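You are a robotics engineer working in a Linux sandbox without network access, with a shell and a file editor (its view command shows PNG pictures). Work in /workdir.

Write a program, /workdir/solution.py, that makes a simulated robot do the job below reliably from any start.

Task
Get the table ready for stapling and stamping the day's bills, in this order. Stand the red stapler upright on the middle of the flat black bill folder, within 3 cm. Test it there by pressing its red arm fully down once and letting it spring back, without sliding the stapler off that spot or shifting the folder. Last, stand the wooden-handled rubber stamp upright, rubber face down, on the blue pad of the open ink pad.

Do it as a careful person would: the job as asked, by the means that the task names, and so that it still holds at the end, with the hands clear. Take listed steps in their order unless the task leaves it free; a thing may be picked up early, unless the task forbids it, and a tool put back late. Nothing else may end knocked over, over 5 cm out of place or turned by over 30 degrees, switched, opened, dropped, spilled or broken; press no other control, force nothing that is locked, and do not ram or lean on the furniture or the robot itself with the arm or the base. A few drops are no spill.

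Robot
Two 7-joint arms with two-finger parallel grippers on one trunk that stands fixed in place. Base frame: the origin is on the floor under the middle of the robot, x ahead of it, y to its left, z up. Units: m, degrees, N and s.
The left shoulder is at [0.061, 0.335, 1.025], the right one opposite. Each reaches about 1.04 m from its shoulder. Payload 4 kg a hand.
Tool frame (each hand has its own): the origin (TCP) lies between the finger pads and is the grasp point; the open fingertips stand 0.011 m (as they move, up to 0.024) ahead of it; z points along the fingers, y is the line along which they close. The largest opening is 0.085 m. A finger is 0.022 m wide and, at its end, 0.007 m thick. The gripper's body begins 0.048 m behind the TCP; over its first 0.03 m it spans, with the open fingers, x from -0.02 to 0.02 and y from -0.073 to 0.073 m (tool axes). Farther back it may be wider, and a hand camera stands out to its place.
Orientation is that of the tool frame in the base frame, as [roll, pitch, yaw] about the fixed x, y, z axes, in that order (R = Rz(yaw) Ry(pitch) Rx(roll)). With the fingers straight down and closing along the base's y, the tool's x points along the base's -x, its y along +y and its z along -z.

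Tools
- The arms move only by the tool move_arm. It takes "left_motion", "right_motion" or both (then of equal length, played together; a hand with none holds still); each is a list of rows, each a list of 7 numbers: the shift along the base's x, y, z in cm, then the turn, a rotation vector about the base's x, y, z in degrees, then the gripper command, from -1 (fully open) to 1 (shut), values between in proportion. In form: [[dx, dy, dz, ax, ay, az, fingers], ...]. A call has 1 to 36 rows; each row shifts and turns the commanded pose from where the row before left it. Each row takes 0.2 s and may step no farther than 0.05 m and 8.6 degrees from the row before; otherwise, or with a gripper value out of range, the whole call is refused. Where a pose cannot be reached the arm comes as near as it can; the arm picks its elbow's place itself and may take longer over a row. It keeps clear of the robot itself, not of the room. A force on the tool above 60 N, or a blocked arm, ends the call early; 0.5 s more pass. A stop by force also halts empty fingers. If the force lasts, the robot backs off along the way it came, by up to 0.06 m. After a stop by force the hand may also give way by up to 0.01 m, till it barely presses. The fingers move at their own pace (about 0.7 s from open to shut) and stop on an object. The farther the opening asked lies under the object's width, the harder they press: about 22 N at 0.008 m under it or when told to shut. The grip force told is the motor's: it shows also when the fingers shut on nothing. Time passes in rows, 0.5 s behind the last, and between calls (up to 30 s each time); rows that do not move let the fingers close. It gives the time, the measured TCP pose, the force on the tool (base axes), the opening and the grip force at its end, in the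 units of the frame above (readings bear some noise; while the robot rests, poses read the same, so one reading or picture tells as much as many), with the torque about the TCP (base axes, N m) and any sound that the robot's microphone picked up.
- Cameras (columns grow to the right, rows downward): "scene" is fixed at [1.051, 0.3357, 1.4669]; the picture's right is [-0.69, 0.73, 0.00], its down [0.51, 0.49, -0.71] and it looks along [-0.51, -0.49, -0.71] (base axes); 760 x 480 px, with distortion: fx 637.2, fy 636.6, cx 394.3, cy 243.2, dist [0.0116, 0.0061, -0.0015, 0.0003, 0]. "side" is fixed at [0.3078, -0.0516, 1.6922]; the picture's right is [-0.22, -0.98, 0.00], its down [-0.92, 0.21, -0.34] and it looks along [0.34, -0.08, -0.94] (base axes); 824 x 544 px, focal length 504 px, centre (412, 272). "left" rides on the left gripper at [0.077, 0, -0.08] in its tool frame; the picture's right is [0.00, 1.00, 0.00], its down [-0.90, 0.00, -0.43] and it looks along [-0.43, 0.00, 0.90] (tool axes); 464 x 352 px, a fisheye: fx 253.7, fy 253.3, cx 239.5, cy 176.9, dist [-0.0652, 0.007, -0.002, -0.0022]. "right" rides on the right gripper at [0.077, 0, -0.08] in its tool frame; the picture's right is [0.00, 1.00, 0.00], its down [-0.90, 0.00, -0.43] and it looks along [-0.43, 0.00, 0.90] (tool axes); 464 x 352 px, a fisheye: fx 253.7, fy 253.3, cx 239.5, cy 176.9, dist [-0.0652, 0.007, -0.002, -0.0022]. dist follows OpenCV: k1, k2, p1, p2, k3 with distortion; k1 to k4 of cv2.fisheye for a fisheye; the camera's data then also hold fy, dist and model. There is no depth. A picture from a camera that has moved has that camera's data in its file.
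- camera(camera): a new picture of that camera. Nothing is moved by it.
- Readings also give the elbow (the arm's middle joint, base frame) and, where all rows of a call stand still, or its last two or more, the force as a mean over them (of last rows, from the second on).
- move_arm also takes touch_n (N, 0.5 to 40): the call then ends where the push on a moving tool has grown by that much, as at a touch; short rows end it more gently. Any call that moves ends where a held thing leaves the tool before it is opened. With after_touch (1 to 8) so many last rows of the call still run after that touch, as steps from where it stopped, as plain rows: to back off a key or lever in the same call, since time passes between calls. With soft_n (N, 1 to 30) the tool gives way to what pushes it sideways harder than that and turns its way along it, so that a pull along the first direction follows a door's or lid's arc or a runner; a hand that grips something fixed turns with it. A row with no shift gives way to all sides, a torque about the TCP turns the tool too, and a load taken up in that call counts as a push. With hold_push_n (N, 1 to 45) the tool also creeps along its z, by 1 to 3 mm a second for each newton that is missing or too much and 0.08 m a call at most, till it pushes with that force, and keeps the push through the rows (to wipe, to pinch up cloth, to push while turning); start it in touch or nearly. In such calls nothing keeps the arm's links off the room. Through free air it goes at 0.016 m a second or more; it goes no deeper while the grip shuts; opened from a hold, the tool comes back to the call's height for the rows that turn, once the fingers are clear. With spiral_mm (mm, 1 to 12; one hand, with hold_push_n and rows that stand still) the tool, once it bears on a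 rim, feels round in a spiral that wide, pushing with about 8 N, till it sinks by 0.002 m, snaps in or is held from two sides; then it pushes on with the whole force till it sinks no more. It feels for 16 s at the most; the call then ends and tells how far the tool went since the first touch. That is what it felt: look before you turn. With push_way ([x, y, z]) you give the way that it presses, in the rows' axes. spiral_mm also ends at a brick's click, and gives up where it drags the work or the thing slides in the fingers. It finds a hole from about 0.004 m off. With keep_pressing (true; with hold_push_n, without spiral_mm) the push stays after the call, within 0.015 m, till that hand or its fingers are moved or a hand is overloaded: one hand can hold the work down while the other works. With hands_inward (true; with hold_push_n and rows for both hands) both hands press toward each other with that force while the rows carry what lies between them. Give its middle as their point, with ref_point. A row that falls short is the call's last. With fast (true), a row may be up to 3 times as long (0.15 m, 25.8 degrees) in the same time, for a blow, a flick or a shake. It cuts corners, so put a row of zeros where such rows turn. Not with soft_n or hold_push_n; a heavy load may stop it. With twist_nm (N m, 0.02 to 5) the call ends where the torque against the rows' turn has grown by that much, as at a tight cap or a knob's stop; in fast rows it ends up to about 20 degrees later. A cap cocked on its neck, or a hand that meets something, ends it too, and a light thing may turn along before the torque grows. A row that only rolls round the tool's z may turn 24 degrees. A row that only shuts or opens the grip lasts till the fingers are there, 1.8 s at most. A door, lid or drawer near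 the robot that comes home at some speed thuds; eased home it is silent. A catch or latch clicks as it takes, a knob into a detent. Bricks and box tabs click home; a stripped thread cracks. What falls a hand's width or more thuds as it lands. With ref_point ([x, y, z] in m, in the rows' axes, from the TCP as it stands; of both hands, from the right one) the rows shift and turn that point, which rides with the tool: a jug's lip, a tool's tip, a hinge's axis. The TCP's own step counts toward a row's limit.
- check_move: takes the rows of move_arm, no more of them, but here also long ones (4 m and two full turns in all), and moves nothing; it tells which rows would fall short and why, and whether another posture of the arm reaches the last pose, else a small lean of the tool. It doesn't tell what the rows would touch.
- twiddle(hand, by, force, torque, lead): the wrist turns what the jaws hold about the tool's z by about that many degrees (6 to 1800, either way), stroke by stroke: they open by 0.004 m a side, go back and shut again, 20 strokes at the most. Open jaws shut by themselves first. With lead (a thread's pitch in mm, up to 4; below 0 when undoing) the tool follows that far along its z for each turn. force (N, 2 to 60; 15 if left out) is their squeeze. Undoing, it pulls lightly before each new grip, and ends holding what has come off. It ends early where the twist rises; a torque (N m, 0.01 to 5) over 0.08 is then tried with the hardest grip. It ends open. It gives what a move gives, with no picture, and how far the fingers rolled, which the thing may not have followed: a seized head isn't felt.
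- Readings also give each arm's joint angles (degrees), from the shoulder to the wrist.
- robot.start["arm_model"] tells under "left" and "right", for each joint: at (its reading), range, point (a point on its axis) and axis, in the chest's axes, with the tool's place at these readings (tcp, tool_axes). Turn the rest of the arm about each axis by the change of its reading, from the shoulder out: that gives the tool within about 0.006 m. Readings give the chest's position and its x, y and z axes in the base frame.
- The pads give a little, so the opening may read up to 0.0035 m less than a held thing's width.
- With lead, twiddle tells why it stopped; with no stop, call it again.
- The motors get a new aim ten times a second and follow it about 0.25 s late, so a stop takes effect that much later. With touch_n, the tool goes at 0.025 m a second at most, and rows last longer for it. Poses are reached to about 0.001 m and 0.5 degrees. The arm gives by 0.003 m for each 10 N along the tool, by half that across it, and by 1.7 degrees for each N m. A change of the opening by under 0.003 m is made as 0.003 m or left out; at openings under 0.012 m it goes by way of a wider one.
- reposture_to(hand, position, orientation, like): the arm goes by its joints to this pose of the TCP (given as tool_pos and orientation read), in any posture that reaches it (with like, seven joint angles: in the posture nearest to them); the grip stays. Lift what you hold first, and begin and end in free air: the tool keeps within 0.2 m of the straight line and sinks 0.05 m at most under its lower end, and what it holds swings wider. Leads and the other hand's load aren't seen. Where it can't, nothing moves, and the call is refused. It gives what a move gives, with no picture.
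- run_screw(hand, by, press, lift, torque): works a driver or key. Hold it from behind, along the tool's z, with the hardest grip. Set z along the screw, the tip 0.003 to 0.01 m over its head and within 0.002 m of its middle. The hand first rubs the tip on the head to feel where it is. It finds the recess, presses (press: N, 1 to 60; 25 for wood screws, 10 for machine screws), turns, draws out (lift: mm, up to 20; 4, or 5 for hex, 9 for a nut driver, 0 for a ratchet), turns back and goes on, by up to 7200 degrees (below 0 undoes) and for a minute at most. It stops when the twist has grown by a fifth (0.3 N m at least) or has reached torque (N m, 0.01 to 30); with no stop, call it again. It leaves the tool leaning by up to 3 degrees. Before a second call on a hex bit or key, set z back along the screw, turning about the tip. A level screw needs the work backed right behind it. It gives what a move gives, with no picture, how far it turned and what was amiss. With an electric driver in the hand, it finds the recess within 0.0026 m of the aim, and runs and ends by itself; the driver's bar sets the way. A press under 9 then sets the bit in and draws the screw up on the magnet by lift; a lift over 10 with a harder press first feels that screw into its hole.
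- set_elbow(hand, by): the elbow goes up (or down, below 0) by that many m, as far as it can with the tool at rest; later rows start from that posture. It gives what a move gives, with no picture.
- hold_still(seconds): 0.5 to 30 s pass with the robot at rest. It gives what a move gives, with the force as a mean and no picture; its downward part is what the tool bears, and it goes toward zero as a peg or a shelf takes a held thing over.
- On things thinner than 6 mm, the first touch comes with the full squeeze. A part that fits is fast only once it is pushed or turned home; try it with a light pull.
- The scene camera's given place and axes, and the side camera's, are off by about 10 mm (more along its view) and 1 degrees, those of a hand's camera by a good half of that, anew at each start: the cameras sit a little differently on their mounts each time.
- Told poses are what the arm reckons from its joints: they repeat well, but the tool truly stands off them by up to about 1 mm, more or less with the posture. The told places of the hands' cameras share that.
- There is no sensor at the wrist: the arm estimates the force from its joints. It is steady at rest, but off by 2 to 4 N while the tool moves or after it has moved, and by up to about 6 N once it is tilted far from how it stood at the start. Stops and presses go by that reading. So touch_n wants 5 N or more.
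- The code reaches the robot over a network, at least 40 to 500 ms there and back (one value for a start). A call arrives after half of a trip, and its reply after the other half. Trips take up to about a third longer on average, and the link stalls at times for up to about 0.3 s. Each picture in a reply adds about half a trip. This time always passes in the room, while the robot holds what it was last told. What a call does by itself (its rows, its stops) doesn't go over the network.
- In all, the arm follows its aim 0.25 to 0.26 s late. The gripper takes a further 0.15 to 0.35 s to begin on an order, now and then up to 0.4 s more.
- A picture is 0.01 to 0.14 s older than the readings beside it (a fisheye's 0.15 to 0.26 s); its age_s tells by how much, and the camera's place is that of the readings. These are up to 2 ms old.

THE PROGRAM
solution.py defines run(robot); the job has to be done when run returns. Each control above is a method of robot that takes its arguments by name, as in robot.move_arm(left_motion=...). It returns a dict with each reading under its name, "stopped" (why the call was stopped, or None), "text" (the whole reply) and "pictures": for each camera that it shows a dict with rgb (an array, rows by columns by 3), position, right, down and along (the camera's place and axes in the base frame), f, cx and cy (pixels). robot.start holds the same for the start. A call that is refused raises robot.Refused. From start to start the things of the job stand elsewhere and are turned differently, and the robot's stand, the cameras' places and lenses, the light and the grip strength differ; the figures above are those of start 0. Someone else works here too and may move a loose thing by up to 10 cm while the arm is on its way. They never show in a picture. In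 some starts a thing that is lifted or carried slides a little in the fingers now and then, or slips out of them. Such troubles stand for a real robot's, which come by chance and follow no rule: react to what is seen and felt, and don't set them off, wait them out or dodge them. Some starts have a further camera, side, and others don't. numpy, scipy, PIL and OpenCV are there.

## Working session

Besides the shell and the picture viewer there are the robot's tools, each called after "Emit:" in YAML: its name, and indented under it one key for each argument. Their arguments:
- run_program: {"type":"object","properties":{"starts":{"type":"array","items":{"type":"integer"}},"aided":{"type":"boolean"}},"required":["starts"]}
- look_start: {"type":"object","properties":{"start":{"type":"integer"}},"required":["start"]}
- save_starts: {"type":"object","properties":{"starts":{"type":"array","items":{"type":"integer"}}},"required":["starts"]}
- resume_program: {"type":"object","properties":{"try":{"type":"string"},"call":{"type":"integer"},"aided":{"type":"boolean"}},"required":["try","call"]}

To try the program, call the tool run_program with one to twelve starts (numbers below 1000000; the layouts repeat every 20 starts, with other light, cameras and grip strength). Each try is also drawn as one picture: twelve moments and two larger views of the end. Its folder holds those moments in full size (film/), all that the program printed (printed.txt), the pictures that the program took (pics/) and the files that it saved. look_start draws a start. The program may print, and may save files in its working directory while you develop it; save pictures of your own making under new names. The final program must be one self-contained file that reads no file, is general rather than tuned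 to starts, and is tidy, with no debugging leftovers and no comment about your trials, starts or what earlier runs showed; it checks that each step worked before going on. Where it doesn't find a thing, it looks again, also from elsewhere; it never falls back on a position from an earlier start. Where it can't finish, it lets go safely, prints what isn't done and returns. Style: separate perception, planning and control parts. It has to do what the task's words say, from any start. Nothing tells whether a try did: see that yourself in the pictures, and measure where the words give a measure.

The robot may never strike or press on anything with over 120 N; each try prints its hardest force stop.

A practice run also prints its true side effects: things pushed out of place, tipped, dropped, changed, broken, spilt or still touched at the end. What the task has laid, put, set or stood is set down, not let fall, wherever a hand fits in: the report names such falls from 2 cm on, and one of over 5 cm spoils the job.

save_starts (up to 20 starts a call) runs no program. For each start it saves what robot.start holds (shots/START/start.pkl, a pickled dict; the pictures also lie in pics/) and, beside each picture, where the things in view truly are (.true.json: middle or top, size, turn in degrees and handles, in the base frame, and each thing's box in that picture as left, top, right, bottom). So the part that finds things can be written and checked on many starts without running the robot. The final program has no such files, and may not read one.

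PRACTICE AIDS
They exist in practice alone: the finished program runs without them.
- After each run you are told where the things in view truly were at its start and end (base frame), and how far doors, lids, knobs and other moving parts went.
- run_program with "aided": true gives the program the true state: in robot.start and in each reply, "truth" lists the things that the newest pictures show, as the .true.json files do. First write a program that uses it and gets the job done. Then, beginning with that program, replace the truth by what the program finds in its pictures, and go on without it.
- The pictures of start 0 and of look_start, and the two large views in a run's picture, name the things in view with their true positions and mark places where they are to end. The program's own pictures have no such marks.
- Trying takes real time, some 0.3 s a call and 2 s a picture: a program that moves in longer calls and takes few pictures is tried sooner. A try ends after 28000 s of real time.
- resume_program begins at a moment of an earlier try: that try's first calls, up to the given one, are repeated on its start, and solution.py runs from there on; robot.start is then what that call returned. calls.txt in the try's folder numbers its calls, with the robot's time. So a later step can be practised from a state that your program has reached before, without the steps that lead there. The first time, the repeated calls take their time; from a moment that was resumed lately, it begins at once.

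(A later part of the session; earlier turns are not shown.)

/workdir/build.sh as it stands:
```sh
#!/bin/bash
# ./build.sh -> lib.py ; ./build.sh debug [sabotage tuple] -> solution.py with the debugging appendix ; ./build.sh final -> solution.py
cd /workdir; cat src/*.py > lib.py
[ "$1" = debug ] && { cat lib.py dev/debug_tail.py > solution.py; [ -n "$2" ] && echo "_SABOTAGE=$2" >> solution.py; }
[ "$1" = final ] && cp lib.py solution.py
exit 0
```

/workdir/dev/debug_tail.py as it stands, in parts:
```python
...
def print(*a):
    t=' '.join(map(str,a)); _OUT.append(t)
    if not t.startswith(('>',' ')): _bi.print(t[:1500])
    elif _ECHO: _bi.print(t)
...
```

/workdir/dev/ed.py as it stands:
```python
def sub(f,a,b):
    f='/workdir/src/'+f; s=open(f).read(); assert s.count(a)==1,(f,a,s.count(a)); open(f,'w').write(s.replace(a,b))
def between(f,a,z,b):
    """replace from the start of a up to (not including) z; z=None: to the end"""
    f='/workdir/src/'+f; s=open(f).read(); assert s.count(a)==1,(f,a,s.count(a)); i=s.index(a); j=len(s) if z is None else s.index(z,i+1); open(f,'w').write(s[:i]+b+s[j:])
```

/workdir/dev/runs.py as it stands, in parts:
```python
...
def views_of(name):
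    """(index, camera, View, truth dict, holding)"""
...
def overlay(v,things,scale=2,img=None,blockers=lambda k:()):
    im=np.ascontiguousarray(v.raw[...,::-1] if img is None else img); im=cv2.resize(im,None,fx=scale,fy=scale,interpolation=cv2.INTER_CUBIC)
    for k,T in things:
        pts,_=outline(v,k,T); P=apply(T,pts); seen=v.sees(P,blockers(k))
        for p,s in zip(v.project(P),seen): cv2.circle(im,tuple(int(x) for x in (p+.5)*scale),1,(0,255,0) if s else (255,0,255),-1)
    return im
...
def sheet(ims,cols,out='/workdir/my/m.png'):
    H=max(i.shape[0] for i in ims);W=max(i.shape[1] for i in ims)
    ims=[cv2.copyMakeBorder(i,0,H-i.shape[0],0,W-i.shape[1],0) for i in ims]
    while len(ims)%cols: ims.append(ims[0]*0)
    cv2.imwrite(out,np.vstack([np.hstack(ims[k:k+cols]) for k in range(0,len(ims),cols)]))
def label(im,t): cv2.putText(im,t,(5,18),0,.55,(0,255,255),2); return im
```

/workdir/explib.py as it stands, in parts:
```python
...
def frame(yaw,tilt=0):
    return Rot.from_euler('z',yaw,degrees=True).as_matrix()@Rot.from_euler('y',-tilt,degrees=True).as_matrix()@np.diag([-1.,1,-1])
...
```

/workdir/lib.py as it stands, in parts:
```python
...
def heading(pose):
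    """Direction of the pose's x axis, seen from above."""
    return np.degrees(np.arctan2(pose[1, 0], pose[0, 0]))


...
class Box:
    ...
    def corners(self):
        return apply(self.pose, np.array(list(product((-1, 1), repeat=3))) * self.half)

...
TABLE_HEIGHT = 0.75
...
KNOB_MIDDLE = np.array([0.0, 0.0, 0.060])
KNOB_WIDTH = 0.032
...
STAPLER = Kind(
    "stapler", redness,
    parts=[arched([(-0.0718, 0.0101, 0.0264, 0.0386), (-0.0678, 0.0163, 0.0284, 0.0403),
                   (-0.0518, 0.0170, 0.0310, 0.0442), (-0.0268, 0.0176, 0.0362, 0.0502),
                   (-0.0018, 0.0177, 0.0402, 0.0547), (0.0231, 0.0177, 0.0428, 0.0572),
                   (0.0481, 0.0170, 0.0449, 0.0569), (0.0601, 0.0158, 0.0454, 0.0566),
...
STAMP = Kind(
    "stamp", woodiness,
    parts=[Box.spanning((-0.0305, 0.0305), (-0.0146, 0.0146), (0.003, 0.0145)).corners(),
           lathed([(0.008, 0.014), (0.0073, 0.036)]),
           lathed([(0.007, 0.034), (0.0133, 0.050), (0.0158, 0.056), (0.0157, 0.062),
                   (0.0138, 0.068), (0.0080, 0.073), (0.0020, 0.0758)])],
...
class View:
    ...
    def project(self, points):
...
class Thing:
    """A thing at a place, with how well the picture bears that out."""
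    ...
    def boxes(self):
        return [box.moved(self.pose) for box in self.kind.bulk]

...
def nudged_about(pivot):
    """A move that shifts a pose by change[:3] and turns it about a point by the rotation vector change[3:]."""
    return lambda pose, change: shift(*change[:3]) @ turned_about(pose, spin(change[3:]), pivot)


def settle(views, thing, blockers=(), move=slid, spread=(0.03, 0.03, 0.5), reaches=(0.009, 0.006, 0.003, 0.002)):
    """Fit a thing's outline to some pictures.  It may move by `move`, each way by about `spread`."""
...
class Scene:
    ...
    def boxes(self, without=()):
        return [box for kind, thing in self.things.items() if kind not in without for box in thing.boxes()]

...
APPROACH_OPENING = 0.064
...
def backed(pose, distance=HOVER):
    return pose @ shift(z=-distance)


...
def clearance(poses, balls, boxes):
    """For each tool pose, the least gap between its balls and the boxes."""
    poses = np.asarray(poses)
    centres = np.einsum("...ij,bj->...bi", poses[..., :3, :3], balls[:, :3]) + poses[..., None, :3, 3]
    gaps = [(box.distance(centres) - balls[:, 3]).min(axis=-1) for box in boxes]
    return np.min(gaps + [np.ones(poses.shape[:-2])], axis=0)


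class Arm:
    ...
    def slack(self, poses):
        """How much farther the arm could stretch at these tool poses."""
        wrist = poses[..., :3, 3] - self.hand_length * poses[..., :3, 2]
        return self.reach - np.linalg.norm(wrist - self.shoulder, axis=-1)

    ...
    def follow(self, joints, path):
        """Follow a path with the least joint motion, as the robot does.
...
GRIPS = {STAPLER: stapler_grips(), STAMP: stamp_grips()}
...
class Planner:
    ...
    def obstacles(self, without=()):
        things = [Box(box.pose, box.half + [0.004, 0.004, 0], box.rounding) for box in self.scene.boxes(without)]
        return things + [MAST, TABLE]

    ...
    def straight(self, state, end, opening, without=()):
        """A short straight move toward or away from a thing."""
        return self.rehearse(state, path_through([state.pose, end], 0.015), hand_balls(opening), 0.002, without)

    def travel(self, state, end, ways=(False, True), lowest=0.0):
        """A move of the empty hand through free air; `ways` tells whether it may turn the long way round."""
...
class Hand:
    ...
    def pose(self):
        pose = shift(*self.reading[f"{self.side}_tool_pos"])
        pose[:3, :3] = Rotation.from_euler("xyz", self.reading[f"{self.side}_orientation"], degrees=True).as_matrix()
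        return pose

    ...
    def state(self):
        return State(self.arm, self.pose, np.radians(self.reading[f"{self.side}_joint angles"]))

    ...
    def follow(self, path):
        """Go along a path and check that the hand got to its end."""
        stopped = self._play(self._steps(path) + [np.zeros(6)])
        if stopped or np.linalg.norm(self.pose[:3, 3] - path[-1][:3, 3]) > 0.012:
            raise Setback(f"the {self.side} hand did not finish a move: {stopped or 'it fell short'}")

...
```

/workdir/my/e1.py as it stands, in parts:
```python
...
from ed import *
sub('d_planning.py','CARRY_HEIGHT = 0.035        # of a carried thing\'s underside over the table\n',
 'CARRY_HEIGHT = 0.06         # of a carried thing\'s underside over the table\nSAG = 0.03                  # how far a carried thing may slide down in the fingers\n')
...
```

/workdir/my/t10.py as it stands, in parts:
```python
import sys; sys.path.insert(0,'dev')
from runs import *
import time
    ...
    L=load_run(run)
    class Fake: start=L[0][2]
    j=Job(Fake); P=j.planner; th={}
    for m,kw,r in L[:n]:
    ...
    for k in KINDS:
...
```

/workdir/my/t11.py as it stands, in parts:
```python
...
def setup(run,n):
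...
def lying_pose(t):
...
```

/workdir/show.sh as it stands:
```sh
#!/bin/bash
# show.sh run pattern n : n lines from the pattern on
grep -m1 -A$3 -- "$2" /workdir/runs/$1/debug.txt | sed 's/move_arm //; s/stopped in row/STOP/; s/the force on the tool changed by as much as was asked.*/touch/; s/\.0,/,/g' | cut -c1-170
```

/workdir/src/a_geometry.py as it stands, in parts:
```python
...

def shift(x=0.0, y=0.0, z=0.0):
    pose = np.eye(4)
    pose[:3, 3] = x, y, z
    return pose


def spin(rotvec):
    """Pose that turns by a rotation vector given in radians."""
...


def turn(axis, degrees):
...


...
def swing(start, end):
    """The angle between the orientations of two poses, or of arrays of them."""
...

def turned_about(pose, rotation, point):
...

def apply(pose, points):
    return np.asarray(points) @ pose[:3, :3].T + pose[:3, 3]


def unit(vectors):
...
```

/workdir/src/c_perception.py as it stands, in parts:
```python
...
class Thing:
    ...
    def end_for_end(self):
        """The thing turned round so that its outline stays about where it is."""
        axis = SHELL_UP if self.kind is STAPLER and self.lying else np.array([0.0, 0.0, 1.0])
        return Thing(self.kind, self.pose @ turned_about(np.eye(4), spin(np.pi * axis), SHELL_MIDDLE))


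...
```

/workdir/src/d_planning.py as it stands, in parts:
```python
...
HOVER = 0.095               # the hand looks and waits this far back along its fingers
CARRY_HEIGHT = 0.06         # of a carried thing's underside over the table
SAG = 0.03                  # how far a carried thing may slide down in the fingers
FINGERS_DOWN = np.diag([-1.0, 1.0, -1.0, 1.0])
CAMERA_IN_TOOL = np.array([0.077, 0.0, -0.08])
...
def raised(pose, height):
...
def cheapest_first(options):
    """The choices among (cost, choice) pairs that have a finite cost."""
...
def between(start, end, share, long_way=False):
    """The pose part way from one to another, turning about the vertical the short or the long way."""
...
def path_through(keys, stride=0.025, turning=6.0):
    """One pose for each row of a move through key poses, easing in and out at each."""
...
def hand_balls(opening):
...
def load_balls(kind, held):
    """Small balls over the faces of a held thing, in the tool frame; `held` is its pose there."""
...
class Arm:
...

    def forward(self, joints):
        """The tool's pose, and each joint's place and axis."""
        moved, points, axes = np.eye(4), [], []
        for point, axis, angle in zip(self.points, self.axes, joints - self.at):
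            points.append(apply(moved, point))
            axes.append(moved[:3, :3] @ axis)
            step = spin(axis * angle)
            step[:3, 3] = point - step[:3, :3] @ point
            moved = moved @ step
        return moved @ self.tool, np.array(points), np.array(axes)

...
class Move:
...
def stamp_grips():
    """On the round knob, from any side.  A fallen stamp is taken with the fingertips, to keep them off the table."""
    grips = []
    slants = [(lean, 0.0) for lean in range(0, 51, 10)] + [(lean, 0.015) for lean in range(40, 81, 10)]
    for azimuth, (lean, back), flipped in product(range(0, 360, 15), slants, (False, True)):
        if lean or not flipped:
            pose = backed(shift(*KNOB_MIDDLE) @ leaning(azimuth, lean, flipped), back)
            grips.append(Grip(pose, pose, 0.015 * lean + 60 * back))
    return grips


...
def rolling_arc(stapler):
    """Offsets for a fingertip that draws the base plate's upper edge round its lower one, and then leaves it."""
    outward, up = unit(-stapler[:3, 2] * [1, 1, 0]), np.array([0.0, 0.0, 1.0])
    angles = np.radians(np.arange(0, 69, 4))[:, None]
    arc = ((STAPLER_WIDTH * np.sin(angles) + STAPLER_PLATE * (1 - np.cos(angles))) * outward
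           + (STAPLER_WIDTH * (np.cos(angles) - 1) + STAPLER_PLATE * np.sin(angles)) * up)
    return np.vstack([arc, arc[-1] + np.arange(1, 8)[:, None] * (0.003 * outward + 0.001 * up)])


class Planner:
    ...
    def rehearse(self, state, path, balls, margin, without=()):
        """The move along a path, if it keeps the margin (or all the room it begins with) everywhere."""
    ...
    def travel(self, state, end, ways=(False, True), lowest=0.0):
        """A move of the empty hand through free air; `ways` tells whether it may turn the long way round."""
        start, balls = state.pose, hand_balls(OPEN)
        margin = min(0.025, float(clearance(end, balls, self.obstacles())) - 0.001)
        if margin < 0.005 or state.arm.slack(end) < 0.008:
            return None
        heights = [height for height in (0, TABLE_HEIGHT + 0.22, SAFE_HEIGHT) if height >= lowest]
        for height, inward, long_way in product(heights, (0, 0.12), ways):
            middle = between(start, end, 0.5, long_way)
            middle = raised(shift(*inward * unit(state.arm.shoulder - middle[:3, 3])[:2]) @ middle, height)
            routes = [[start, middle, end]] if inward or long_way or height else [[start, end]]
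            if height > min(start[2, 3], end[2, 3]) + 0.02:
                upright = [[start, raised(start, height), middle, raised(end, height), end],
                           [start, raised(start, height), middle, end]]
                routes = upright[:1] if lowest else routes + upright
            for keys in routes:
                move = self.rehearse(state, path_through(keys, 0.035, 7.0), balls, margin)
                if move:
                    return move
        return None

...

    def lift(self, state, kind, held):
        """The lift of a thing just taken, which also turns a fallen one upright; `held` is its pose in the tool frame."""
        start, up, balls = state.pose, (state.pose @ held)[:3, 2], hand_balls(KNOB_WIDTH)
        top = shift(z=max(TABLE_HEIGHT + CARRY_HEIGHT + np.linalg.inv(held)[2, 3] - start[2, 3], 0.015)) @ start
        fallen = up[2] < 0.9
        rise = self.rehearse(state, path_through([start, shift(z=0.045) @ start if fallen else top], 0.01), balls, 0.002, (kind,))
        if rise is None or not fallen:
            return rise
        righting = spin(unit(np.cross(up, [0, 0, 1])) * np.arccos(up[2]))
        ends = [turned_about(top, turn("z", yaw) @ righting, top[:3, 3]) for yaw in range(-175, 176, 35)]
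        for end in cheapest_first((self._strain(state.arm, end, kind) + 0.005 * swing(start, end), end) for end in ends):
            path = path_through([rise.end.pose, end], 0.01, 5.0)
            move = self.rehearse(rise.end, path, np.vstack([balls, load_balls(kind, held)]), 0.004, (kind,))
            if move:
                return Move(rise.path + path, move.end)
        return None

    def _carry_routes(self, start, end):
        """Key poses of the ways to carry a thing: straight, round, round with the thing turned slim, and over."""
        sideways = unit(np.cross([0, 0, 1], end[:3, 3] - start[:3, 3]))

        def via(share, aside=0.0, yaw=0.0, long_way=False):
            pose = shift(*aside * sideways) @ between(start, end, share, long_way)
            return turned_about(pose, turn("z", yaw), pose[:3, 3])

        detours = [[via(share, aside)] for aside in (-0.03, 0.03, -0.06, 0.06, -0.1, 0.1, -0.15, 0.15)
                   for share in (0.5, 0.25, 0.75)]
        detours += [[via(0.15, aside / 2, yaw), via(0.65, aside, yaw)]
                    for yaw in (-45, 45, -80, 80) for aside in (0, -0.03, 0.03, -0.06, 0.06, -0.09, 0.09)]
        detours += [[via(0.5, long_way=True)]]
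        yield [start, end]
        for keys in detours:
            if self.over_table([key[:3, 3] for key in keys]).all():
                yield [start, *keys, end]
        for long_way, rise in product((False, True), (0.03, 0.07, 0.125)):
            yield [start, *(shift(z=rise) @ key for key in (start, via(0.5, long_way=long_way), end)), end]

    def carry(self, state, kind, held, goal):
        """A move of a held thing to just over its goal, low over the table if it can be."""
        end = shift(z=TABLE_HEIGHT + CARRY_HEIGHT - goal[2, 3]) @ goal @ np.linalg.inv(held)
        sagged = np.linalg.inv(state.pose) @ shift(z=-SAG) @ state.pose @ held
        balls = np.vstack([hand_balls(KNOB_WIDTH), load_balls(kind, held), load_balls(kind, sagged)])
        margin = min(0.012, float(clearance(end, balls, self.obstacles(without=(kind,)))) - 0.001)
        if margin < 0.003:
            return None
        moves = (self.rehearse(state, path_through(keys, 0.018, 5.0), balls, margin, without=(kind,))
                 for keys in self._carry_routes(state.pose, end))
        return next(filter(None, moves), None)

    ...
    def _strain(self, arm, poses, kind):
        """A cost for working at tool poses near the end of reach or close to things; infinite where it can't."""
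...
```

```bash
cd /workdir && export OMP_NUM_THREADS=1 OPENBLAS_NUM_THREADS=1 && cat > my/e2.py <<'EOF'
import sys; sys.path.insert(0,'dev')
from ed import *
between('d_planning.py','CARRY_HEIGHT = 0.06','FINGERS_DOWN','''CARRY_HEIGHTS = {STAPLER: 0.06, STAMP: 0.047}       # of a carried thing's underside over the table
SAGGED_HEIGHT = 0.032       # it may slide down to about here in the fingers
UP = np.array([0.0, 0.0, 1.0])
''')
sub('d_planning.py','shift(z=-SAG) @','shift(z=SAGGED_HEIGHT - CARRY_HEIGHTS[kind]) @')
sub('d_planning.py','TABLE_HEIGHT + CARRY_HEIGHT - goal','TABLE_HEIGHT + CARRY_HEIGHTS[kind] - goal')
between('d_planning.py','    def lift(self','    def _carry_routes','''    def lift(self, state, kind, held):
        """The lift of a thing just taken, which also turns a fallen one upright; `held` is its pose in the tool frame."""
        start, up, balls = state.pose, (state.pose @ held)[:3, 2], hand_balls(KNOB_WIDTH)
        top = raised(shift(z=0.015) @ start, TABLE_HEIGHT + CARRY_HEIGHTS[kind] + np.linalg.inv(held)[2, 3])
        fallen = up[2] < 0.9
        rise = self.rehearse(state, path_through([start, shift(z=0.05) @ start if fallen else top], 0.01), balls, 0.002, (kind,))
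        if rise is None or not fallen:
            return rise
        ends = [turned_about(tipped_to(top, up, UP), turn("z", yaw), top[:3, 3]) for yaw in range(-175, 176, 35)]
        for end in cheapest_first((self._strain(state.arm, end, kind) + 0.005 * swing(start, end), end) for end in ends):
            for via in ([], [tipped_to(pose, pose[:3, 2], -UP) for pose in (top, end)]):
                path = path_through([rise.end.pose, *via, end], 0.01, 5.0)
                move = self.rehearse(rise.end, path, np.vstack([balls, load_balls(kind, held)]), 0.004, (kind,))
                if move:
                    return Move(rise.path + path, move.end)
        return None

''')
sub('a_geometry.py','''def apply(pose, points):''','''def tipped_to(pose, direction, wanted):
    """A pose turned on the spot, the shortest way, so that a direction that rides with it becomes the wanted one."""
    angle = np.arccos(np.clip(direction @ wanted, -1, 1))
    return turned_about(pose, spin(angle * unit(np.cross(direction, wanted))), pose[:3, 3])


def apply(pose, points):''')
sub('d_planning.py','''[(lean, 0.015) for lean in range(40, 81, 10)]''','''list(product(range(40, 81, 10), (0.015, 0.02)))''')
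sub('d_planning.py','0.015 * lean + 60 * back','0.015 * lean + (back / 0.015) ** 3')
sub('d_planning.py','''    outward, up = unit(-stapler[:3, 2] * [1, 1, 0]), np.array([0.0, 0.0, 1.0])
    angles = np.radians(np.arange(0, 69, 4))[:, None]''','''    outward, angles = unit(-stapler[:3, 2] * [1, 1, 0]), np.radians(np.arange(0, 69, 4))[:, None]''')
sub('d_planning.py','np.sin(angles)) * up)','np.sin(angles)) * UP)')
sub('d_planning.py','0.001 * up)','0.001 * UP)')
sub('d_planning.py','np.cross([0, 0, 1], end[:3, 3]','np.cross(UP, end[:3, 3]')
sub('d_planning.py','UP = np.array([0.0, 0.0, 1.0])\n','')
sub('a_geometry.py','def shift(x=0.0','UP = np.array([0.0, 0.0, 1.0])\n\n\ndef shift(x=0.0')
sub('c_perception.py','else np.array([0.0, 0.0, 1.0])','else UP')
EOF
python3 my/e2.py && ./build.sh && python3 my/t11.py
```

```text
013_start20 [[-0.045 -0.045 -0.998  0.818]
 [-0.999  0.002  0.045 -0.119]
 [ 0.     0.999 -0.045  0.769]
 [ 0.     0.     0.     1.   ]]
744 132 34 [0.0056 0.006  0.0071 0.0071 0.0082 0.0082 0.0093 0.0093 0.0105 0.0105]
left 569 1.6 [ 0.79 -0.04 -0.61] 0.56 inf True True False None
left 571 2.97 [ 0.79 -0.04 -0.61] 0.55 inf True True False None
left 573 1.75 [ 0.68 -0.03 -0.74] 0.46 inf True True False None
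left 574 1.75 [ 0.68 -0.03 -0.74] 0.46 inf True True False None
left 575 3.12 [ 0.68 -0.03 -0.74] 0.46 inf True True False None
left 576 3.12 [ 0.68 -0.03 -0.74] 0.46 inf True True False None
left 577 1.9 [ 0.54 -0.02 -0.84] 0.3 0.76 True True False None
left 578 1.9 [ 0.54 -0.02 -0.84] 0.3 0.76 True True False None
left 579 3.27 [ 0.54 -0.02 -0.84] 0.21 0.66 True True False None
left 580 3.27 [ 0.54 -0.02 -0.84] 0.21 0.66 True True False None
left 606 3.12 [ 0.67 -0.23 -0.71] 0.0 inf True False False None
left 607 3.12 [ 0.67 -0.23 -0.71] 0.0 inf True False False None
left 610 3.27 [ 0.53 -0.25 -0.81] 0.0 inf True True False None
left 611 3.27 [ 0.53 -0.25 -0.81] 0.0 inf True True False None
left 614 3.42 [ 0.37 -0.26 -0.89] 0.05 inf True True False None
left 615 3.42 [ 0.37 -0.26 -0.89] 0.05 inf True True False None
right 556 3.57 [ 0.23  0.24 -0.94] 0.83 0.0 True True False None
right 557 3.57 [ 0.23  0.24 -0.94] 0.83 0.0 True True False None
right 569 1.6 [ 0.79 -0.04 -0.61] 0.56 0.0 True True False None
right 571 2.97 [ 0.79 -0.04 -0.61] 0.55 0.0 True True False None
right 573 1.75 [ 0.68 -0.03 -0.74] 0.46 0.0 True True False None
right 574 1.75 [ 0.68 -0.03 -0.74] 0.46 0.0 True True False None
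right 575 3.12 [ 0.68 -0.03 -0.74] 0.46 0.0 True True False None
right 576 3.12 [ 0.68 -0.03 -0.74] 0.46 0.0 True True False None
right 577 1.9 [ 0.54 -0.02 -0.84] 0.17 0.0 True True False None
right 578 1.9 [ 0.54 -0.02 -0.84] 0.17 0.0 True True False None
right 579 3.27 [ 0.54 -0.02 -0.84] 0.13 0.0 True True False None
right 580 3.27 [ 0.54 -0.02 -0.84] 0.13 0.0 True True False None
right 581 2.05 [ 0.38 -0.02 -0.92] 0.0 0.0 True True False None
right 582 2.05 [ 0.38 -0.02 -0.92] 0.0 0.0 True True False None
right 583 3.42 [ 0.38 -0.02 -0.92] 0.0 0.0 True True False None
right 584 3.42 [ 0.38 -0.02 -0.92] 0.0 0.0 True True False None
right 585 2.2 [ 0.22 -0.01 -0.98] 0.0 0.59 True True False None
right 586 2.2 [ 0.22 -0.01 -0.98] 0.0 0.59 True True False None
right 587 3.57 [ 0.22 -0.01 -0.98] 0.0 0.62 True True False None
right 588 3.57 [ 0.22 -0.01 -0.98] 0.0 0.62 True True False None
right 606 3.12 [ 0.67 -0.23 -0.71] 0.0 0.54 True False False None
right 607 3.12 [ 0.67 -0.23 -0.71] 0.0 0.0 True False False None
right 610 3.27 [ 0.53 -0.25 -0.81] 0.0 inf True True False None
right 611 3.27 [ 0.53 -0.25 -0.81] 0.0 0.41 True True False None
right 614 3.42 [ 0.37 -0.26 -0.89] 0.0 inf True True False None
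right 615 3.42 [ 0.37 -0.26 -0.89] 0.0 0.96 True True False None
right 618 3.57 [ 0.2  -0.26 -0.94] 0.78 inf True True False None
right 619 3.57 [ 0.2  -0.26 -0.94] 0.78 inf False False False None
Setback: no hand can reach the stamp.
False 11.256289958953857
013_start27 [[ 0.984 -0.024  0.177  0.585]
 [ 0.179  0.131 -0.975 -0.131]
 [-0.     0.991  0.133  0.772]
 [ 0.     0.     0.     1.   ]]
744 174 5 [-0.0007 -0.0007 -0.0002 -0.0002  0.0009  0.002   0.0031  0.0031  0.0042
  0.0042]
right 552 3.42 [-0.28  0.17 -0.95] 1.05 inf False False False None
right 553 3.42 [-0.28  0.17 -0.95] 1.06 inf False False False None
Setback: no hand can reach the stamp.
False 5.357560396194458
```

```bash
cd /workdir && export OMP_NUM_THREADS=1 OPENBLAS_NUM_THREADS=1 && cat > my/t12.py <<'EOF'
import sys; sys.path[:0]=['dev','my']
from t11 import *
j,th=setup('013_start20',147); P=j.planner; T=lying_pose(th['rubber stamp']); j.scene.things[STAMP]=thing=Thing(STAMP,T)
print({k.name:np.round(t.pose[:2,3],3).tolist() for k,t in j.scene.things.items()})
kind=STAMP; grips=GRIPS[kind]; picks=T@np.array([g.reach for g in grips]); st=j.hands[1].state
for n in (577,578,581,582):
    g=grips[n]; held=np.linalg.inv(g.hold)
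    ap=P.travel(st,backed(picks[n])); d=P.straight(ap.end,picks[n],APPROACH_OPENING,(kind,)); state=d.end
    start, up, balls = state.pose, (state.pose @ held)[:3, 2], hand_balls(KNOB_WIDTH)
    top = raised(shift(z=0.015) @ start, TABLE_HEIGHT + CARRY_HEIGHTS[kind] + np.linalg.inv(held)[2, 3])
    rise = P.rehearse(state, path_through([start, shift(z=0.05) @ start], 0.01), balls, 0.002, (kind,)); print(n,np.degrees(rise.end.joints).round())
    for yaw in (-175,140,175):
        end=turned_about(tipped_to(top, up, UP), turn("z", yaw), top[:3, 3]); via=[tipped_to(pose, pose[:3, 2], -UP) for pose in (top, end)]; path = path_through([rise.end.pose,*via, end], 0.01, 5.0)
        gaps=clearance(path,np.vstack([balls, load_balls(kind, held)]),P.obstacles((kind,)))
        k=max([i for i in range(1,len(path)+1) if st.arm.follow(rise.end.joints,path[:i]) is not None]+[0])
        print('  ',yaw,np.round(end[:3,2],2),P._strain(st.arm,end,kind).round(2),'gap',gaps.min().round(3),gaps.argmin(),'slack',st.arm.slack(np.array(path)).min().round(3),k,len(path),k and np.degrees(st.arm.follow(rise.end.joints,path[:k])[0]).round())
j,th=setup('013_start27',140);print({k.name:np.round(np.r_[t.pose[:2,3],heading(t.pose)],3).tolist() for k,t in j.scene.things.items()},th['napkin dispenser'])
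EOF
python3 my/t12.py
```

```text
{'stapler': [0.435, -0.127], 'bill folder': [0.435, -0.128], 'stamp': [0.818, -0.119], 'ink pad': [0.901, -0.137], 'potted tree': [0.696, -0.405], 'napkin dispenser': [0.656, -0.285]}
577 [ 33.  52.  19.  79.  -1.  21. -27.]
   -175 [ 0.87  0.04 -0.5 ] 0.08 gap 0.034 55 slack -0.006 7 57 [ 19.  70.   9.  19.  -7.  89. -19.]
   140 [ 0.64 -0.59 -0.5 ] 0.0 gap 0.029 46 slack -0.006 7 50 [ 19.  70.   9.  19.  -7.  89. -19.]
   175 [ 0.86 -0.11 -0.5 ] 0.0 gap 0.032 54 slack -0.006 7 57 [ 19.  70.   9.  19.  -7.  89. -19.]
578 [ 15.  52. -14.  78.  54.  30. 113.]
   -175 [ 0.87  0.04 -0.5 ] 0.08 gap 0.034 55 slack -0.006 7 57 [ 13.  72. -33.  18.  32.  90. 154.]
   140 [ 0.64 -0.59 -0.5 ] 0.0 gap 0.029 46 slack -0.006 7 50 [ 13.  72. -33.  18.  32.  90. 154.]
   175 [ 0.86 -0.11 -0.5 ] 0.0 gap 0.032 54 slack -0.006 7 57 [ 13.  72. -33.  18.  32.  90. 154.]
581 [ 27.  54.  12.  66.  -2.  40. -23.]
   -175 [ 0.94  0.04 -0.34] 0.54 gap 0.033 54 slack -0.008 5 57 [ 18.  71.   8.  17.  -7.  90. -19.]
   140 [ 0.69 -0.64 -0.34] 0.0 gap 0.028 45 slack -0.008 5 50 [ 18.  71.   8.  17.  -7.  90. -19.]
   175 [ 0.93 -0.12 -0.34] 0.0 gap 0.031 54 slack -0.008 5 57 [ 18.  71.   8.  17.  -7.  90. -19.]
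582 [ 11.  57. -23.  65.  40.  46. 132.]
   -175 [ 0.94  0.04 -0.34] 0.54 gap 0.033 54 slack -0.008 5 57 [ 14.  73. -30.  16.  29.  91. 155.]
   140 [ 0.69 -0.64 -0.34] 0.0 gap 0.028 45 slack -0.008 5 50 [ 14.  73. -30.  16.  29.  91. 155.]
   175 [ 0.93 -0.12 -0.34] 0.0 gap 0.031 54 slack -0.008 5 57 [ 14.  73. -30.  16.  29.  91. 155.]
{'stapler': [0.316, -0.048, 143.0], 'bill folder': [0.324, -0.041, -176.0], 'stamp': [0.592, -0.169, -169.0], 'ink pad': [0.624, -0.201, 2.0], 'potted tree': [0.515, -0.342, 180.0], 'napkin dispenser': [0.475, -0.222, 166.0]} {'name': 'napkin dispenser', 'centre': [0.475, -0.222, 0.817], 'size': [0.095, 0.1, 0.135], 'yaw': 166.0, 'tilt': 0, 'foot_top_z': [0.75, 0.885]}
```

```bash
cd /workdir && export OMP_NUM_THREADS=1 OPENBLAS_NUM_THREADS=1 && cat > my/e3.py <<'EOF'
import sys; sys.path.insert(0,'dev')
from ed import *
between('d_planning.py','''        ends = [turned_about(tipped_to''','    def _carry_routes','''        balls = np.vstack([balls, load_balls(kind, held)])
        for spot in (top, state.arm.drawn_in(top, 0.08)):
            ends = [turned_about(tipped_to(spot, up, UP), turn("z", yaw), spot[:3, 3]) for yaw in range(-175, 176, 35)]
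            for end in cheapest_first((self._strain(state.arm, end, kind) + 0.005 * swing(start, end), end) for end in ends):
                for via in ([], [tipped_to(pose, pose[:3, 2], -UP) for pose in (spot, end)]):
                    move = self.rehearse(rise.end, path_through([rise.end.pose, *via, end], 0.01, 5.0), balls, 0.004, (kind,))
                    if move:
                        return Move(rise.path + move.path, move.end)
        return None

''')
sub('d_planning.py','''            middle = between(start, end, 0.5, long_way)
            middle = raised(shift(*inward * unit(state.arm.shoulder - middle[:3, 3])[:2]) @ middle, height)
''','''            middle = raised(state.arm.drawn_in(between(start, end, 0.5, long_way), inward), height)
''')
sub('d_planning.py','''    def forward(self, joints):''','''    def drawn_in(self, pose, distance):
        """A pose shifted level toward the shoulder."""
        return shift(*distance * unit(self.shoulder - pose[:3, 3])[:2]) @ pose

    def forward(self, joints):''')
EOF
python3 my/e3.py && ./build.sh && python3 my/t11.py | grep -v "False None"; python3 my/t8.py | tail; python3 my/t10.py
```

```text
013_start20 [[-0.045 -0.045 -0.998  0.818]
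 [-0.999  0.002  0.045 -0.119]
 [ 0.     0.999 -0.045  0.769]
 [ 0.     0.     0.     1.   ]]
744 132 34 [0.0056 0.006  0.0071 0.0071 0.0082 0.0082 0.0093 0.0093 0.0105 0.0105]
right 556 3.57 [ 0.23  0.24 -0.94] 0.83 0.0 True True True False
right 569 1.6 [ 0.79 -0.04 -0.61] 0.56 0.0 True True True True
right 571 2.97 [ 0.79 -0.04 -0.61] 0.55 0.0 True True True True
right 573 1.75 [ 0.68 -0.03 -0.74] 0.46 0.0 True True True True
right 574 1.75 [ 0.68 -0.03 -0.74] 0.46 0.0 True True True True
right 575 3.12 [ 0.68 -0.03 -0.74] 0.46 0.0 True True True True
right 576 3.12 [ 0.68 -0.03 -0.74] 0.46 0.0 True True True True
right 577 1.9 [ 0.54 -0.02 -0.84] 0.17 0.0 True True True True
right 579 3.27 [ 0.54 -0.02 -0.84] 0.13 0.0 True True True True
right 580 3.27 [ 0.54 -0.02 -0.84] 0.13 0.0 True True True True
right 581 2.05 [ 0.38 -0.02 -0.92] 0.0 0.0 True True True False
right 583 3.42 [ 0.38 -0.02 -0.92] 0.0 0.0 True True True True
right 585 2.2 [ 0.22 -0.01 -0.98] 0.0 0.59 True True True False
right 587 3.57 [ 0.22 -0.01 -0.98] 0.0 0.62 True True True False
right 610 3.27 [ 0.53 -0.25 -0.81] 0.0 inf True True True False
right 611 3.27 [ 0.53 -0.25 -0.81] 0.0 0.41 True True True True
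right 614 3.42 [ 0.37 -0.26 -0.89] 0.0 inf True True True False
right 618 3.57 [ 0.2  -0.26 -0.94] 0.78 inf True True True False
True 0.6069886684417725
013_start27 [[ 0.984 -0.024  0.177  0.585]
 [ 0.179  0.131 -0.975 -0.131]
 [-0.     0.991  0.133  0.772]
 [ 0.     0.     0.     1.   ]]
744 174 5 [-0.0007 -0.0007 -0.0002 -0.0002  0.0009  0.002   0.0031  0.0031  0.0042
  0.0042]
Setback: no hand can reach the stamp.
False 5.431146621704102
216 3.57 [ 0.02 -0.17 -0.98] 0.0 0.0 True True True False
230 2.97 [-0.09 -0.78 -0.62] 0.0 0.0 True False False None
234 3.12 [-0.13 -0.66 -0.74] 0.0 0.0 True True True True
235 3.12 [-0.13 -0.66 -0.74] 0.0 0.0 True True True True
238 3.27 [-0.17 -0.52 -0.84] 0.19 0.0 True True True False
239 3.27 [-0.17 -0.52 -0.84] 0.19 0.0 True True True True
242 3.42 [-0.21 -0.37 -0.91] 1.0 0.0 True True True False
243 3.42 [-0.21 -0.37 -0.91] 1.0 0.0 True True True True
246 3.57 [-0.24 -0.2  -0.95] inf 0.0 False False False None
247 3.57 [-0.24 -0.2  -0.95] inf 0.0 False False False None
[ 0.41735304 -0.04401696  0.77494427] [0.417, -0.044, 0.773]
(0.12, array([-0.56, -0.23, -0.8 ]), 'left') 0.651129961013794
[ 0.41982518 -0.04375712  0.77470609] [0.417, -0.044, 0.773]
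(1.3199999999999998, array([-0.58, -0.24, -0.78]), 'left') 2.4579758644104004
[0.56275949 0.0224383  0.77261673] [0.563, 0.022, 0.772]
(0.12, array([-0.17, -0.4 , -0.9 ]), 'left') 0.5011160373687744
```

```bash
cd /workdir && grep -n "SABOTAGE\|Setback" runs/013_start21/debug.txt | cut -c1-150; ./show.sh 013_start21 "SABOTAGE stamp" 110
```

```text
60:SABOTAGE stapler -65
65:Setback: sabotage.
102:Setback: the fingertips did not meet the thing where it was seen.
292:SABOTAGE stamp -50
297:Setback: sabotage.
341:Setback: the stamp can't be found.
401:Setback: the stamp is not between the fingers.
SABOTAGE stamp -50
  #124 t241.3 left n11  pos[0.8049, 0.0174, 0.8387] rpy[-116, -34, -88.0] F[2, -4.1, -2.6] w0.0304 g29  
  #125 t242.7 left n1  pos[0.8053, 0.0182, 0.8388] rpy[-116, -34, -88.0] F[1.8, -4.1, -2.4] w0.0600 g0  
  #126 t246.3 left n15  pos[0.8053, 0.0181, 0.8935] rpy[180, -40, -47.0] F[1.7, -2.2, -0.7] w0.0600 g0  
  #127 t247.9 left n1  pos[0.8053, 0.018, 0.8945] rpy[180, -40, -47.0] F[1.6, -2.2, -1.0] w0.0000 g23  
Setback: sabotage.
> recover []
  #128 t248.8 set_elbow left n0 {'hand': 'left', 'by': 0.3} pos[0.8053, 0.018, 0.8945] rpy[180, -40, -47.0] F[1.6, -2.1, -1.1] w0.0000 g24  
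  #129 t250.4 left n1  pos[0.8052, 0.018, 0.8945] rpy[180, -40, -47.0] F[1.5, -2.2, -1.1] w0.0851 g0  
> place_stamp []
> stand ['stamp', 'ink pad']
> confirm ['stamp', 'ink pad']
  #130 camera left
    update 1.1s mount[1.7, -1.2, -0.4, -0.1, 0.1, -0.1]
      GONE napkin dispenser
      stamp@(0.800,0.039,0.750) h87 tilt0 fit0.52 sh1.00 m0.68 ERR(6,-6,-5)/0 ttilt13
      ink pad@(0.892,0.052,0.750) h144 tilt0 fit0.97 sh0.73 m0.00 ERR(-0,-1,0)/-0 ttiltNone
> pick_up ['stamp', 'ink pad']
> hover_over ['stamp', 'ink pad']
> plan_transfer ['stamp', 'ink pad']
> work_with ['left']
> study ['ink pad']
  #131 t253.8 left n6  pos[0.7996, 0.1302, 0.9582] rpy[180, -30, -40.0] F[-0.3, -1.7, -1.6] w0.0851 g0  
  #132 camera left
    update 1.2s mount[1.8, -1, -0.4, -0, 0.1, -0.1]
      stamp@(0.798,0.037,0.750) h91 tilt0 fit0.45 sh1.00 m0.68 ERR(4,-8,-5)/4 ttilt13
      ink pad@(0.892,0.052,0.750) h144 tilt0 fit0.95 sh1.00 m0.00 ERR(-0,-1,0)/-0 ttiltNone
> study ['stamp']
  #133 t256.8 left n5  pos[0.736, 0.089, 0.9753] rpy[-180, -20, -40.0] F[1.2, -1.1, -2.3] w0.0851 g0  
  #134 camera left
    update 1.2s mount[1.8, -1.2, -0.3, -0.1, 0.1, -0.1]
      stamp@(0.800,0.042,0.750) h82 tilt0 fit0.51 sh1.00 m0.68 ERR(6,-3,-5)/-5 ttilt13
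      ink pad@(0.891,0.052,0.750) h144 tilt0 fit0.95 sh1.00 m0.00 ERR(-1,-1,0)/-0 ttiltNone
  #135 t263.4 left n23  pos[0.7425, 0.0211, 0.9189] rpy[180, 20, -160.0] F[-1, -1.8, -1.8] w0.0851 g0  
  #136 camera left
    update 0.8s mount[1.6, -1.1, 0, -0.1, 0.2, -0.1]
    plan viewpoint 2.8s ok
  #137 t268.9 left n5  pos[0.7183, 0.0377, 0.9756] rpy[-180, 20, -180.0] F[-0.5, -2.4, -1.5] w0.0851 g0  
  #138 camera left
    update 0.8s mount[1.6, -1.1, 0.1, -0.1, 0.1, -0.2]
> search_table ['']
  #139 camera scene
  #140 camera side
    plan overview 0.6s NONE
    plan overview 0.5s NONE
    plan overview 0.6s NONE
    plan overview 0.4s NONE
    plan overview 0.6s NONE
    plan overview 0.5s NONE
Setback: the stamp can't be found.
> recover []
  #141 t274.3 set_elbow left n0 {'hand': 'left', 'by': 0.3} pos[0.7186, 0.038, 0.9756] rpy[-180, 20, -180.0] F[-0.7, -1.9, -1.5] w0.0851 g0  
> place_stamp []
> stand ['stamp', 'ink pad']
> confirm ['stamp', 'ink pad']
  #142 camera left
    update 0.7s mount[1.5, -1.2, 0.1, -0.1, 0.2, -0.1]
> study ['ink pad']
  #143 t276.8 left n4  pos[0.7712, 0.0523, 0.9574] rpy[180, 30, 180.0] F[-0.3, -1.7, -2.2] w0.0851 g0  
  #144 camera left
    update 0.8s mount[1.6, -0.9, 0, 0, 0.1, -0.1]
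      GONE napkin dispenser
      ink pad@(0.892,0.053,0.750) h143 tilt0 fit0.89 sh0.84 m0.00 ERR(-0,0,0)/-1 ttiltNone
> study ['stamp']
  #145 t279.2 left n4  pos[0.7188, 0.0407, 0.9758] rpy[-180, 20, -180.0] F[1.1, -0.7, -1.1] w0.0851 g0  
  #146 camera left
    update 0.6s mount[1.6, -0.9, -0, -0, 0.1, -0.1]
  #147 t284.9 left n21  pos[0.7605, 0.112, 0.9761] rpy[180, -20, -60.0] F[-1, -0.6, 0.0] w0.0851 g0  
  #148 camera left
    update 1.6s mount[1.6, -1, 0.1, -0, 0.1, -0.2]
      stamp@(0.801,0.041,0.750) h86 tilt0 fit0.63 sh1.00 m0.68 ERR(7,-4,-5)/-1 ttilt13
      ink pad@(0.891,0.052,0.750) h144 tilt0 fit0.95 sh1.00 m0.00 ERR(-1,-1,0)/-0 ttiltNone
> pick_up ['stamp', 'ink pad']
> hover_over ['stamp', 'ink pad']
> plan_transfer ['stamp', 'ink pad']
> work_with ['left']
> study ['ink pad']
  #149 t289.1 left n6  pos[0.7997, 0.1297, 0.9579] rpy[-180, -30, -40.0] F[-0.8, -1.5, -0.8] w0.0851 g0  
  #150 camera left
    update 1.0s mount[1.6, -1.1, 0.1, -0, 0.1, -0.2]
      stamp@(0.799,0.039,0.750) h92 tilt0 fit0.40 sh1.00 m0.68 ERR(5,-6,-5)/5 ttilt13
      ink pad@(0.892,0.053,0.750) h144 tilt0 fit0.95 sh1.00 m0.00 ERR(-0,-0,0)/-0 ttiltNone
> study ['stamp']
  #151 t291.9 left n5  pos[0.7365, 0.0909, 0.9756] rpy[-180, -20, -40.0] F[0.8, -1.5, -1.2] w0.0851 g0  
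  #152 camera left
    update 1.7s mount[1.6, -1.2, 0.1, -0.1, 0.2, -0.2]
      stamp@(0.801,0.041,0.750) h82 tilt0 fit0.51 sh1.00 m0.68 ERR(7,-4,-5)/-5 ttilt13
      ink pad@(0.891,0.052,0.750) h144 tilt0 fit0.96 sh1.00 m0.00 ERR(-1,-1,0)/-0 ttiltNone
  #153 t298.7 left n21  pos[0.7425, 0.0194, 0.9193] rpy[180, 20, -160.0] F[-0.7, -0.5, -0.6] w0.0851 g0  
  #154 camera left
    update 1.3s mount[1.6, -1.3, 0.1, -0.1, 0.2, -0.2]
    plan viewpoint 2.0s ok
  #155 t308.9 left n31  pos[0.723, 0.0125, 0.9754] rpy[-180, -20, 20.0] F[-1.4, -1.6, -1.0] w0.0851 g0  
  #156 camera left
    update 1.2s mount[1.6, -1.3, 0.1, -0.1, 0.2, -0.2]
      stamp@(0.801,0.039,0.750) h91 tilt0 fit0.48 sh1.00 m0.68 ERR(7,-6,-5)/4 ttilt13
      ink pad@(0.891,0.052,0.750) h144 tilt0 fit0.97 sh1.00 m0.00 ERR(-1,-1,0)/-0 ttiltNone
> plan_transfer ['stamp', 'ink pad']
> work_with ['left']
> hover ['', 'stamp']
  #157 t313.9 left n13  pos[0.7485, 0.0899, 0.8712] rpy[-180, -50, -44.0] F[1, -2.7, -0.9] w0.0851 g0  
  #158 camera left
    update 1.2s mount[1.4, -1.3, -0, -0.1, 0.2, 0.0]
      stamp@(0.802,0.041,0.750) h89 tilt0 fit0.44 sh1.00 m0.68 ERR(8,-4,-5)/2 ttilt13
      ink pad@(0.891,0.051,0.750) h144 tilt0 fit0.96 sh1.00 m0.00 ERR(-1,-2,0)/-0 ttiltNone
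  #159 t316.6 left n1  pos[0.7485, 0.0898, 0.8709] rpy[180, -50, -44.0] F[1.1, -2.6, -0.8] w0.0644 g0  
  #160 t317.8 left n3  pos[0.7523, 0.0944, 0.8712] rpy[-180, -50, -46.0] F[0.3, -2.9, -0.6] w0.0644 g0  
  #161 t322.6 left n21 {'touch_n': 6.0} pos[0.8025, 0.0402, 0.8087] rpy[-180, -50, -47.0] F[0.2, -3.2, -1.3] w0.0644 g0  
  #162 camera left
Setback: the stamp is not between the fingers.
> recover []
```

```bash
cd /workdir && export OMP_NUM_THREADS=1 OPENBLAS_NUM_THREADS=1 && ./show.sh 013_start21 "not between" 60 | grep -v "^>" | cut -c1-140; cat > my/t13.py <<'EOF'
import sys; sys.path[:0]=['dev','my']
from runs import *
V={i:(v,th) for i,c,v,th,hold in views_of('013_start21') if i in(134,136,138,152,154,156,158,162)}
t=V[156][1]['rubber stamp']; print(t)
c=np.array(t['centre']); z=unit(np.array(t['handles'][0])-c); T=tipped_to(turn('z',t['yaw']),UP,z); T[:3,3]=c-.039*z
ims=[]
views=[V[i][0] for i in(152,156)]
up=Thing(STAMP,shift(.801,.04,.75)@turn('z',88))
free=nudged_about(up.boxes()[-1].pose[:3,3])
def rep(n,w): print(n,round(w.fit,2),np.round((apply(w.pose,KNOB_MIDDLE)-apply(T,KNOB_MIDDLE))*1e3),np.round(w.pose[:3,2],2),round(min(box.corners()[:, 2].min() for box in w.boxes()) - TABLE_HEIGHT,4))
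rep('true',Thing(STAMP,T))
a=settle(views,up); rep('slid',a)
b=settle(views,a,(),free,spread=[.01]*3+[.2]*3); rep('free',b)
b2=settle(views,b,(),free,spread=[.01]*3+[.2]*3); rep('free2',b2)
d=settle(views,Thing(STAMP,T),(),free,spread=[.01]*3+[.2]*3); rep('fromtrue',d)
for i,(v,th) in V.items():
    x,y=np.clip(v.project(c).astype(int),[60,50],[404,302]); im=overlay(v,[(STAMP,b.pose)],3)
    ims.append(label(im[(y-50)*3:(y+50)*3,(x-60)*3:(x+60)*3].copy(),f'{i} {settle([v],b,spread=(.001,.001,.01),reaches=(.003,)).fit:.2f}'))
sheet(ims,4)
EOF
python3 my/t13.py
```

```text
Setback: the stamp is not between the fingers.
  #163 t326.3 set_elbow left n0 {'hand': 'left', 'by': 0.3} pos[0.8024, 0.0399, 0.8091] rpy[-180, -50, -47.0] F[-0.2, -2.8, -1.6] w0.0644 g0
  #164 t328.7 left n9  pos[0.7519, 0.0922, 0.8706] rpy[-180, -50, -47.0] F[1.2, -2.5, -1.3] w0.0644 g0  
  #165 t329.9 left n1  pos[0.7519, 0.0922, 0.8705] rpy[-180, -50, -47.0] F[1.3, -2.5, -1.2] w0.0851 g0  
  #166 camera left
    update 1.2s mount[1.6, -1.1, -0.1, -0.1, 0.2, -0.0]
      stamp@(0.802,0.041,0.760) h87 tilt14 fit0.60 sh1.00 m0.68 ERR(0,1,4)/0 ttilt13
      ink pad@(0.892,0.052,0.750) h144 tilt0 fit0.97 sh1.00 m0.00 ERR(-0,-1,0)/-0 ttiltNone
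  #167 t334.7 left n12  pos[0.7989, 0.1294, 0.9569] rpy[180, -30, -40.0] F[-0.7, -0.8, -1.7] w0.0851 g0  
  #168 camera left
    update 1.2s mount[1.5, -1.4, -0, -0.1, 0.2, 0.0]
      stamp@(0.801,0.040,0.760) h88 tilt14 fit0.73 sh1.00 m0.68 ERR(-1,-0,4)/1 ttilt13
      ink pad@(0.892,0.052,0.750) h143 tilt0 fit0.95 sh1.00 m0.00 ERR(-0,-1,0)/-1 ttiltNone
  #169 t337.7 left n5  pos[0.7388, 0.0931, 0.9859] rpy[-180, -20, -40.0] F[0.5, -0.6, -1.0] w0.0851 g0  
  #170 camera left
    update 1.0s mount[1.6, -0.9, -0, -0, 0.1, 0.0]
      stamp@(0.801,0.040,0.760) h88 tilt14 fit0.77 sh1.00 m0.68 ERR(-1,-0,4)/1 ttilt13
      ink pad@(0.891,0.052,0.750) h144 tilt0 fit0.96 sh1.00 m0.00 ERR(-1,-1,0)/-0 ttiltNone
  #171 t341.6 left n9  pos[0.7603, 0.1155, 0.8782] rpy[-165, -49, -87.0] F[0.4, -2.9, 0.2] w0.0851 g0  
  #172 camera left
    update 1.4s mount[1.9, -0.7, 0.1, -0, 0.1, -0.1]
      stamp@(0.801,0.039,0.760) h85 tilt14 fit0.73 sh1.00 m0.68 ERR(-1,-1,4)/-2 ttilt13
      ink pad@(0.891,0.051,0.750) h144 tilt0 fit0.95 sh0.91 m0.00 ERR(-1,-2,0)/-0 ttiltNone
  #173 t344.3 left n1  pos[0.7603, 0.1153, 0.8783] rpy[-165, -49, -87.0] F[0.4, -2.9, 0.1] w0.0644 g0  
  #174 t345.5 left n3  pos[0.7636, 0.1171, 0.8784] rpy[-165, -49, -89.0] F[0.6, -2.5, -0.2] w0.0644 g0  
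  #175 t350.5 left n21 {'touch_n': 6.0} pos[0.7903, 0.0468, 0.819] rpy[-165, -49, -90.0] F[0.4, -1.2, -1.0] w0.0644 g0  
  #176 camera left
  #177 t352.1 left n1  pos[0.7902, 0.0466, 0.8183] rpy[-165, -49, -90.0] F[0.1, -1.3, -0.8] w0.0308 g30  
  #178 t353.7 left n5  pos[0.7902, 0.0466, 0.8453] rpy[-165, -49, -90.0] F[0.1, -2.3, -2.1] w0.0308 g30  
  #179 camera left
    in hand 0.1s stamp@(0.801,0.040,0.787) h88 tilt16 fit0.92 sh0.47 m0.00 ERR(-2,-0,3)/1 ttilt13 moved[-1.3, 1.5, -0.1] turned[-1.2, -1.4, 
    update 0.0s mount[1.9, -0.7, 0.1, -0, 0.1, -0.1]
  #180 t357.4 left n14  pos[0.8945, 0.0523, 0.8437] rpy[178, -39, -23.0] F[1.5, -1, -1.6] w0.0304 g30  
  #181 camera left
    in hand 0.1s stamp@(0.891,0.052,0.783) h143 tilt0 fit0.92 sh0.48 m0.00 ERR(-1,-1,3)/-0 ttilt3 moved[-0.4, 0.8, -1.6] turned[0.3, -0.3, -
    update 0.0s mount[1.9, -0.7, 0.1, -0, 0.1, -0.1]
  #182 t358.8 left n3  pos[0.8949, 0.053, 0.8389] rpy[177, -39, -22.0] F[1.2, -1.3, -0.6] w0.0304 g29  
  #183 t361.5 left n19 {'touch_n': 5.0} pos[0.8959, 0.0527, 0.8282] rpy[177, -39, -22.0] F[0.8, -1, 0.5] w0.0304 g30 STOP 10 (left hand): to
  #184 t363.3 left n18 {'touch_n': 5.0} pos[0.8961, 0.0525, 0.8282] rpy[177, -39, -22.0] F[1, -1.2, 0.3] w0.0304 g30 STOP 6 (left hand): tou
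  #185 t364.7 left n1  pos[0.8953, 0.0528, 0.8281] rpy[177, -39, -22.0] F[1.3, -1.4, -0.4] w0.0639 g0  
  #186 t367.1 left n9  pos[0.8417, 0.0787, 0.9023] rpy[177, -39, -22.0] F[0.2, -2.4, -2.5] w0.0639 g0  
  #187 t368.5 left n1  pos[0.8418, 0.0787, 0.9022] rpy[177, -39, -22.0] F[0.3, -2.4, -2.5] w0.0851 g0  
  #188 camera left
{'name': 'rubber stamp', 'centre': [0.794, 0.045, 0.794], 'size': [0.062, 0.032, 0.078], 'yaw': -93.0, 'tilt': 13, 'foot_top_z': [0.749, 0.839], 'handles': [[0.79, 0.048, 0.815]]}
true 0.0 [0. 0. 0.] [-0.19  0.14  0.97] -0.001
slid 0.41 [11. -8. -4.] [0. 0. 1.] 0.0
free 0.79 [-1. -2.  9.] [-0.17  0.12  0.98] 0.0084
free2 0.79 [-1. -1.  9.] [-0.17  0.14  0.98] 0.0084
fromtrue 0.79 [-1. -1.  9.] [-0.17  0.14  0.98] 0.0078
```

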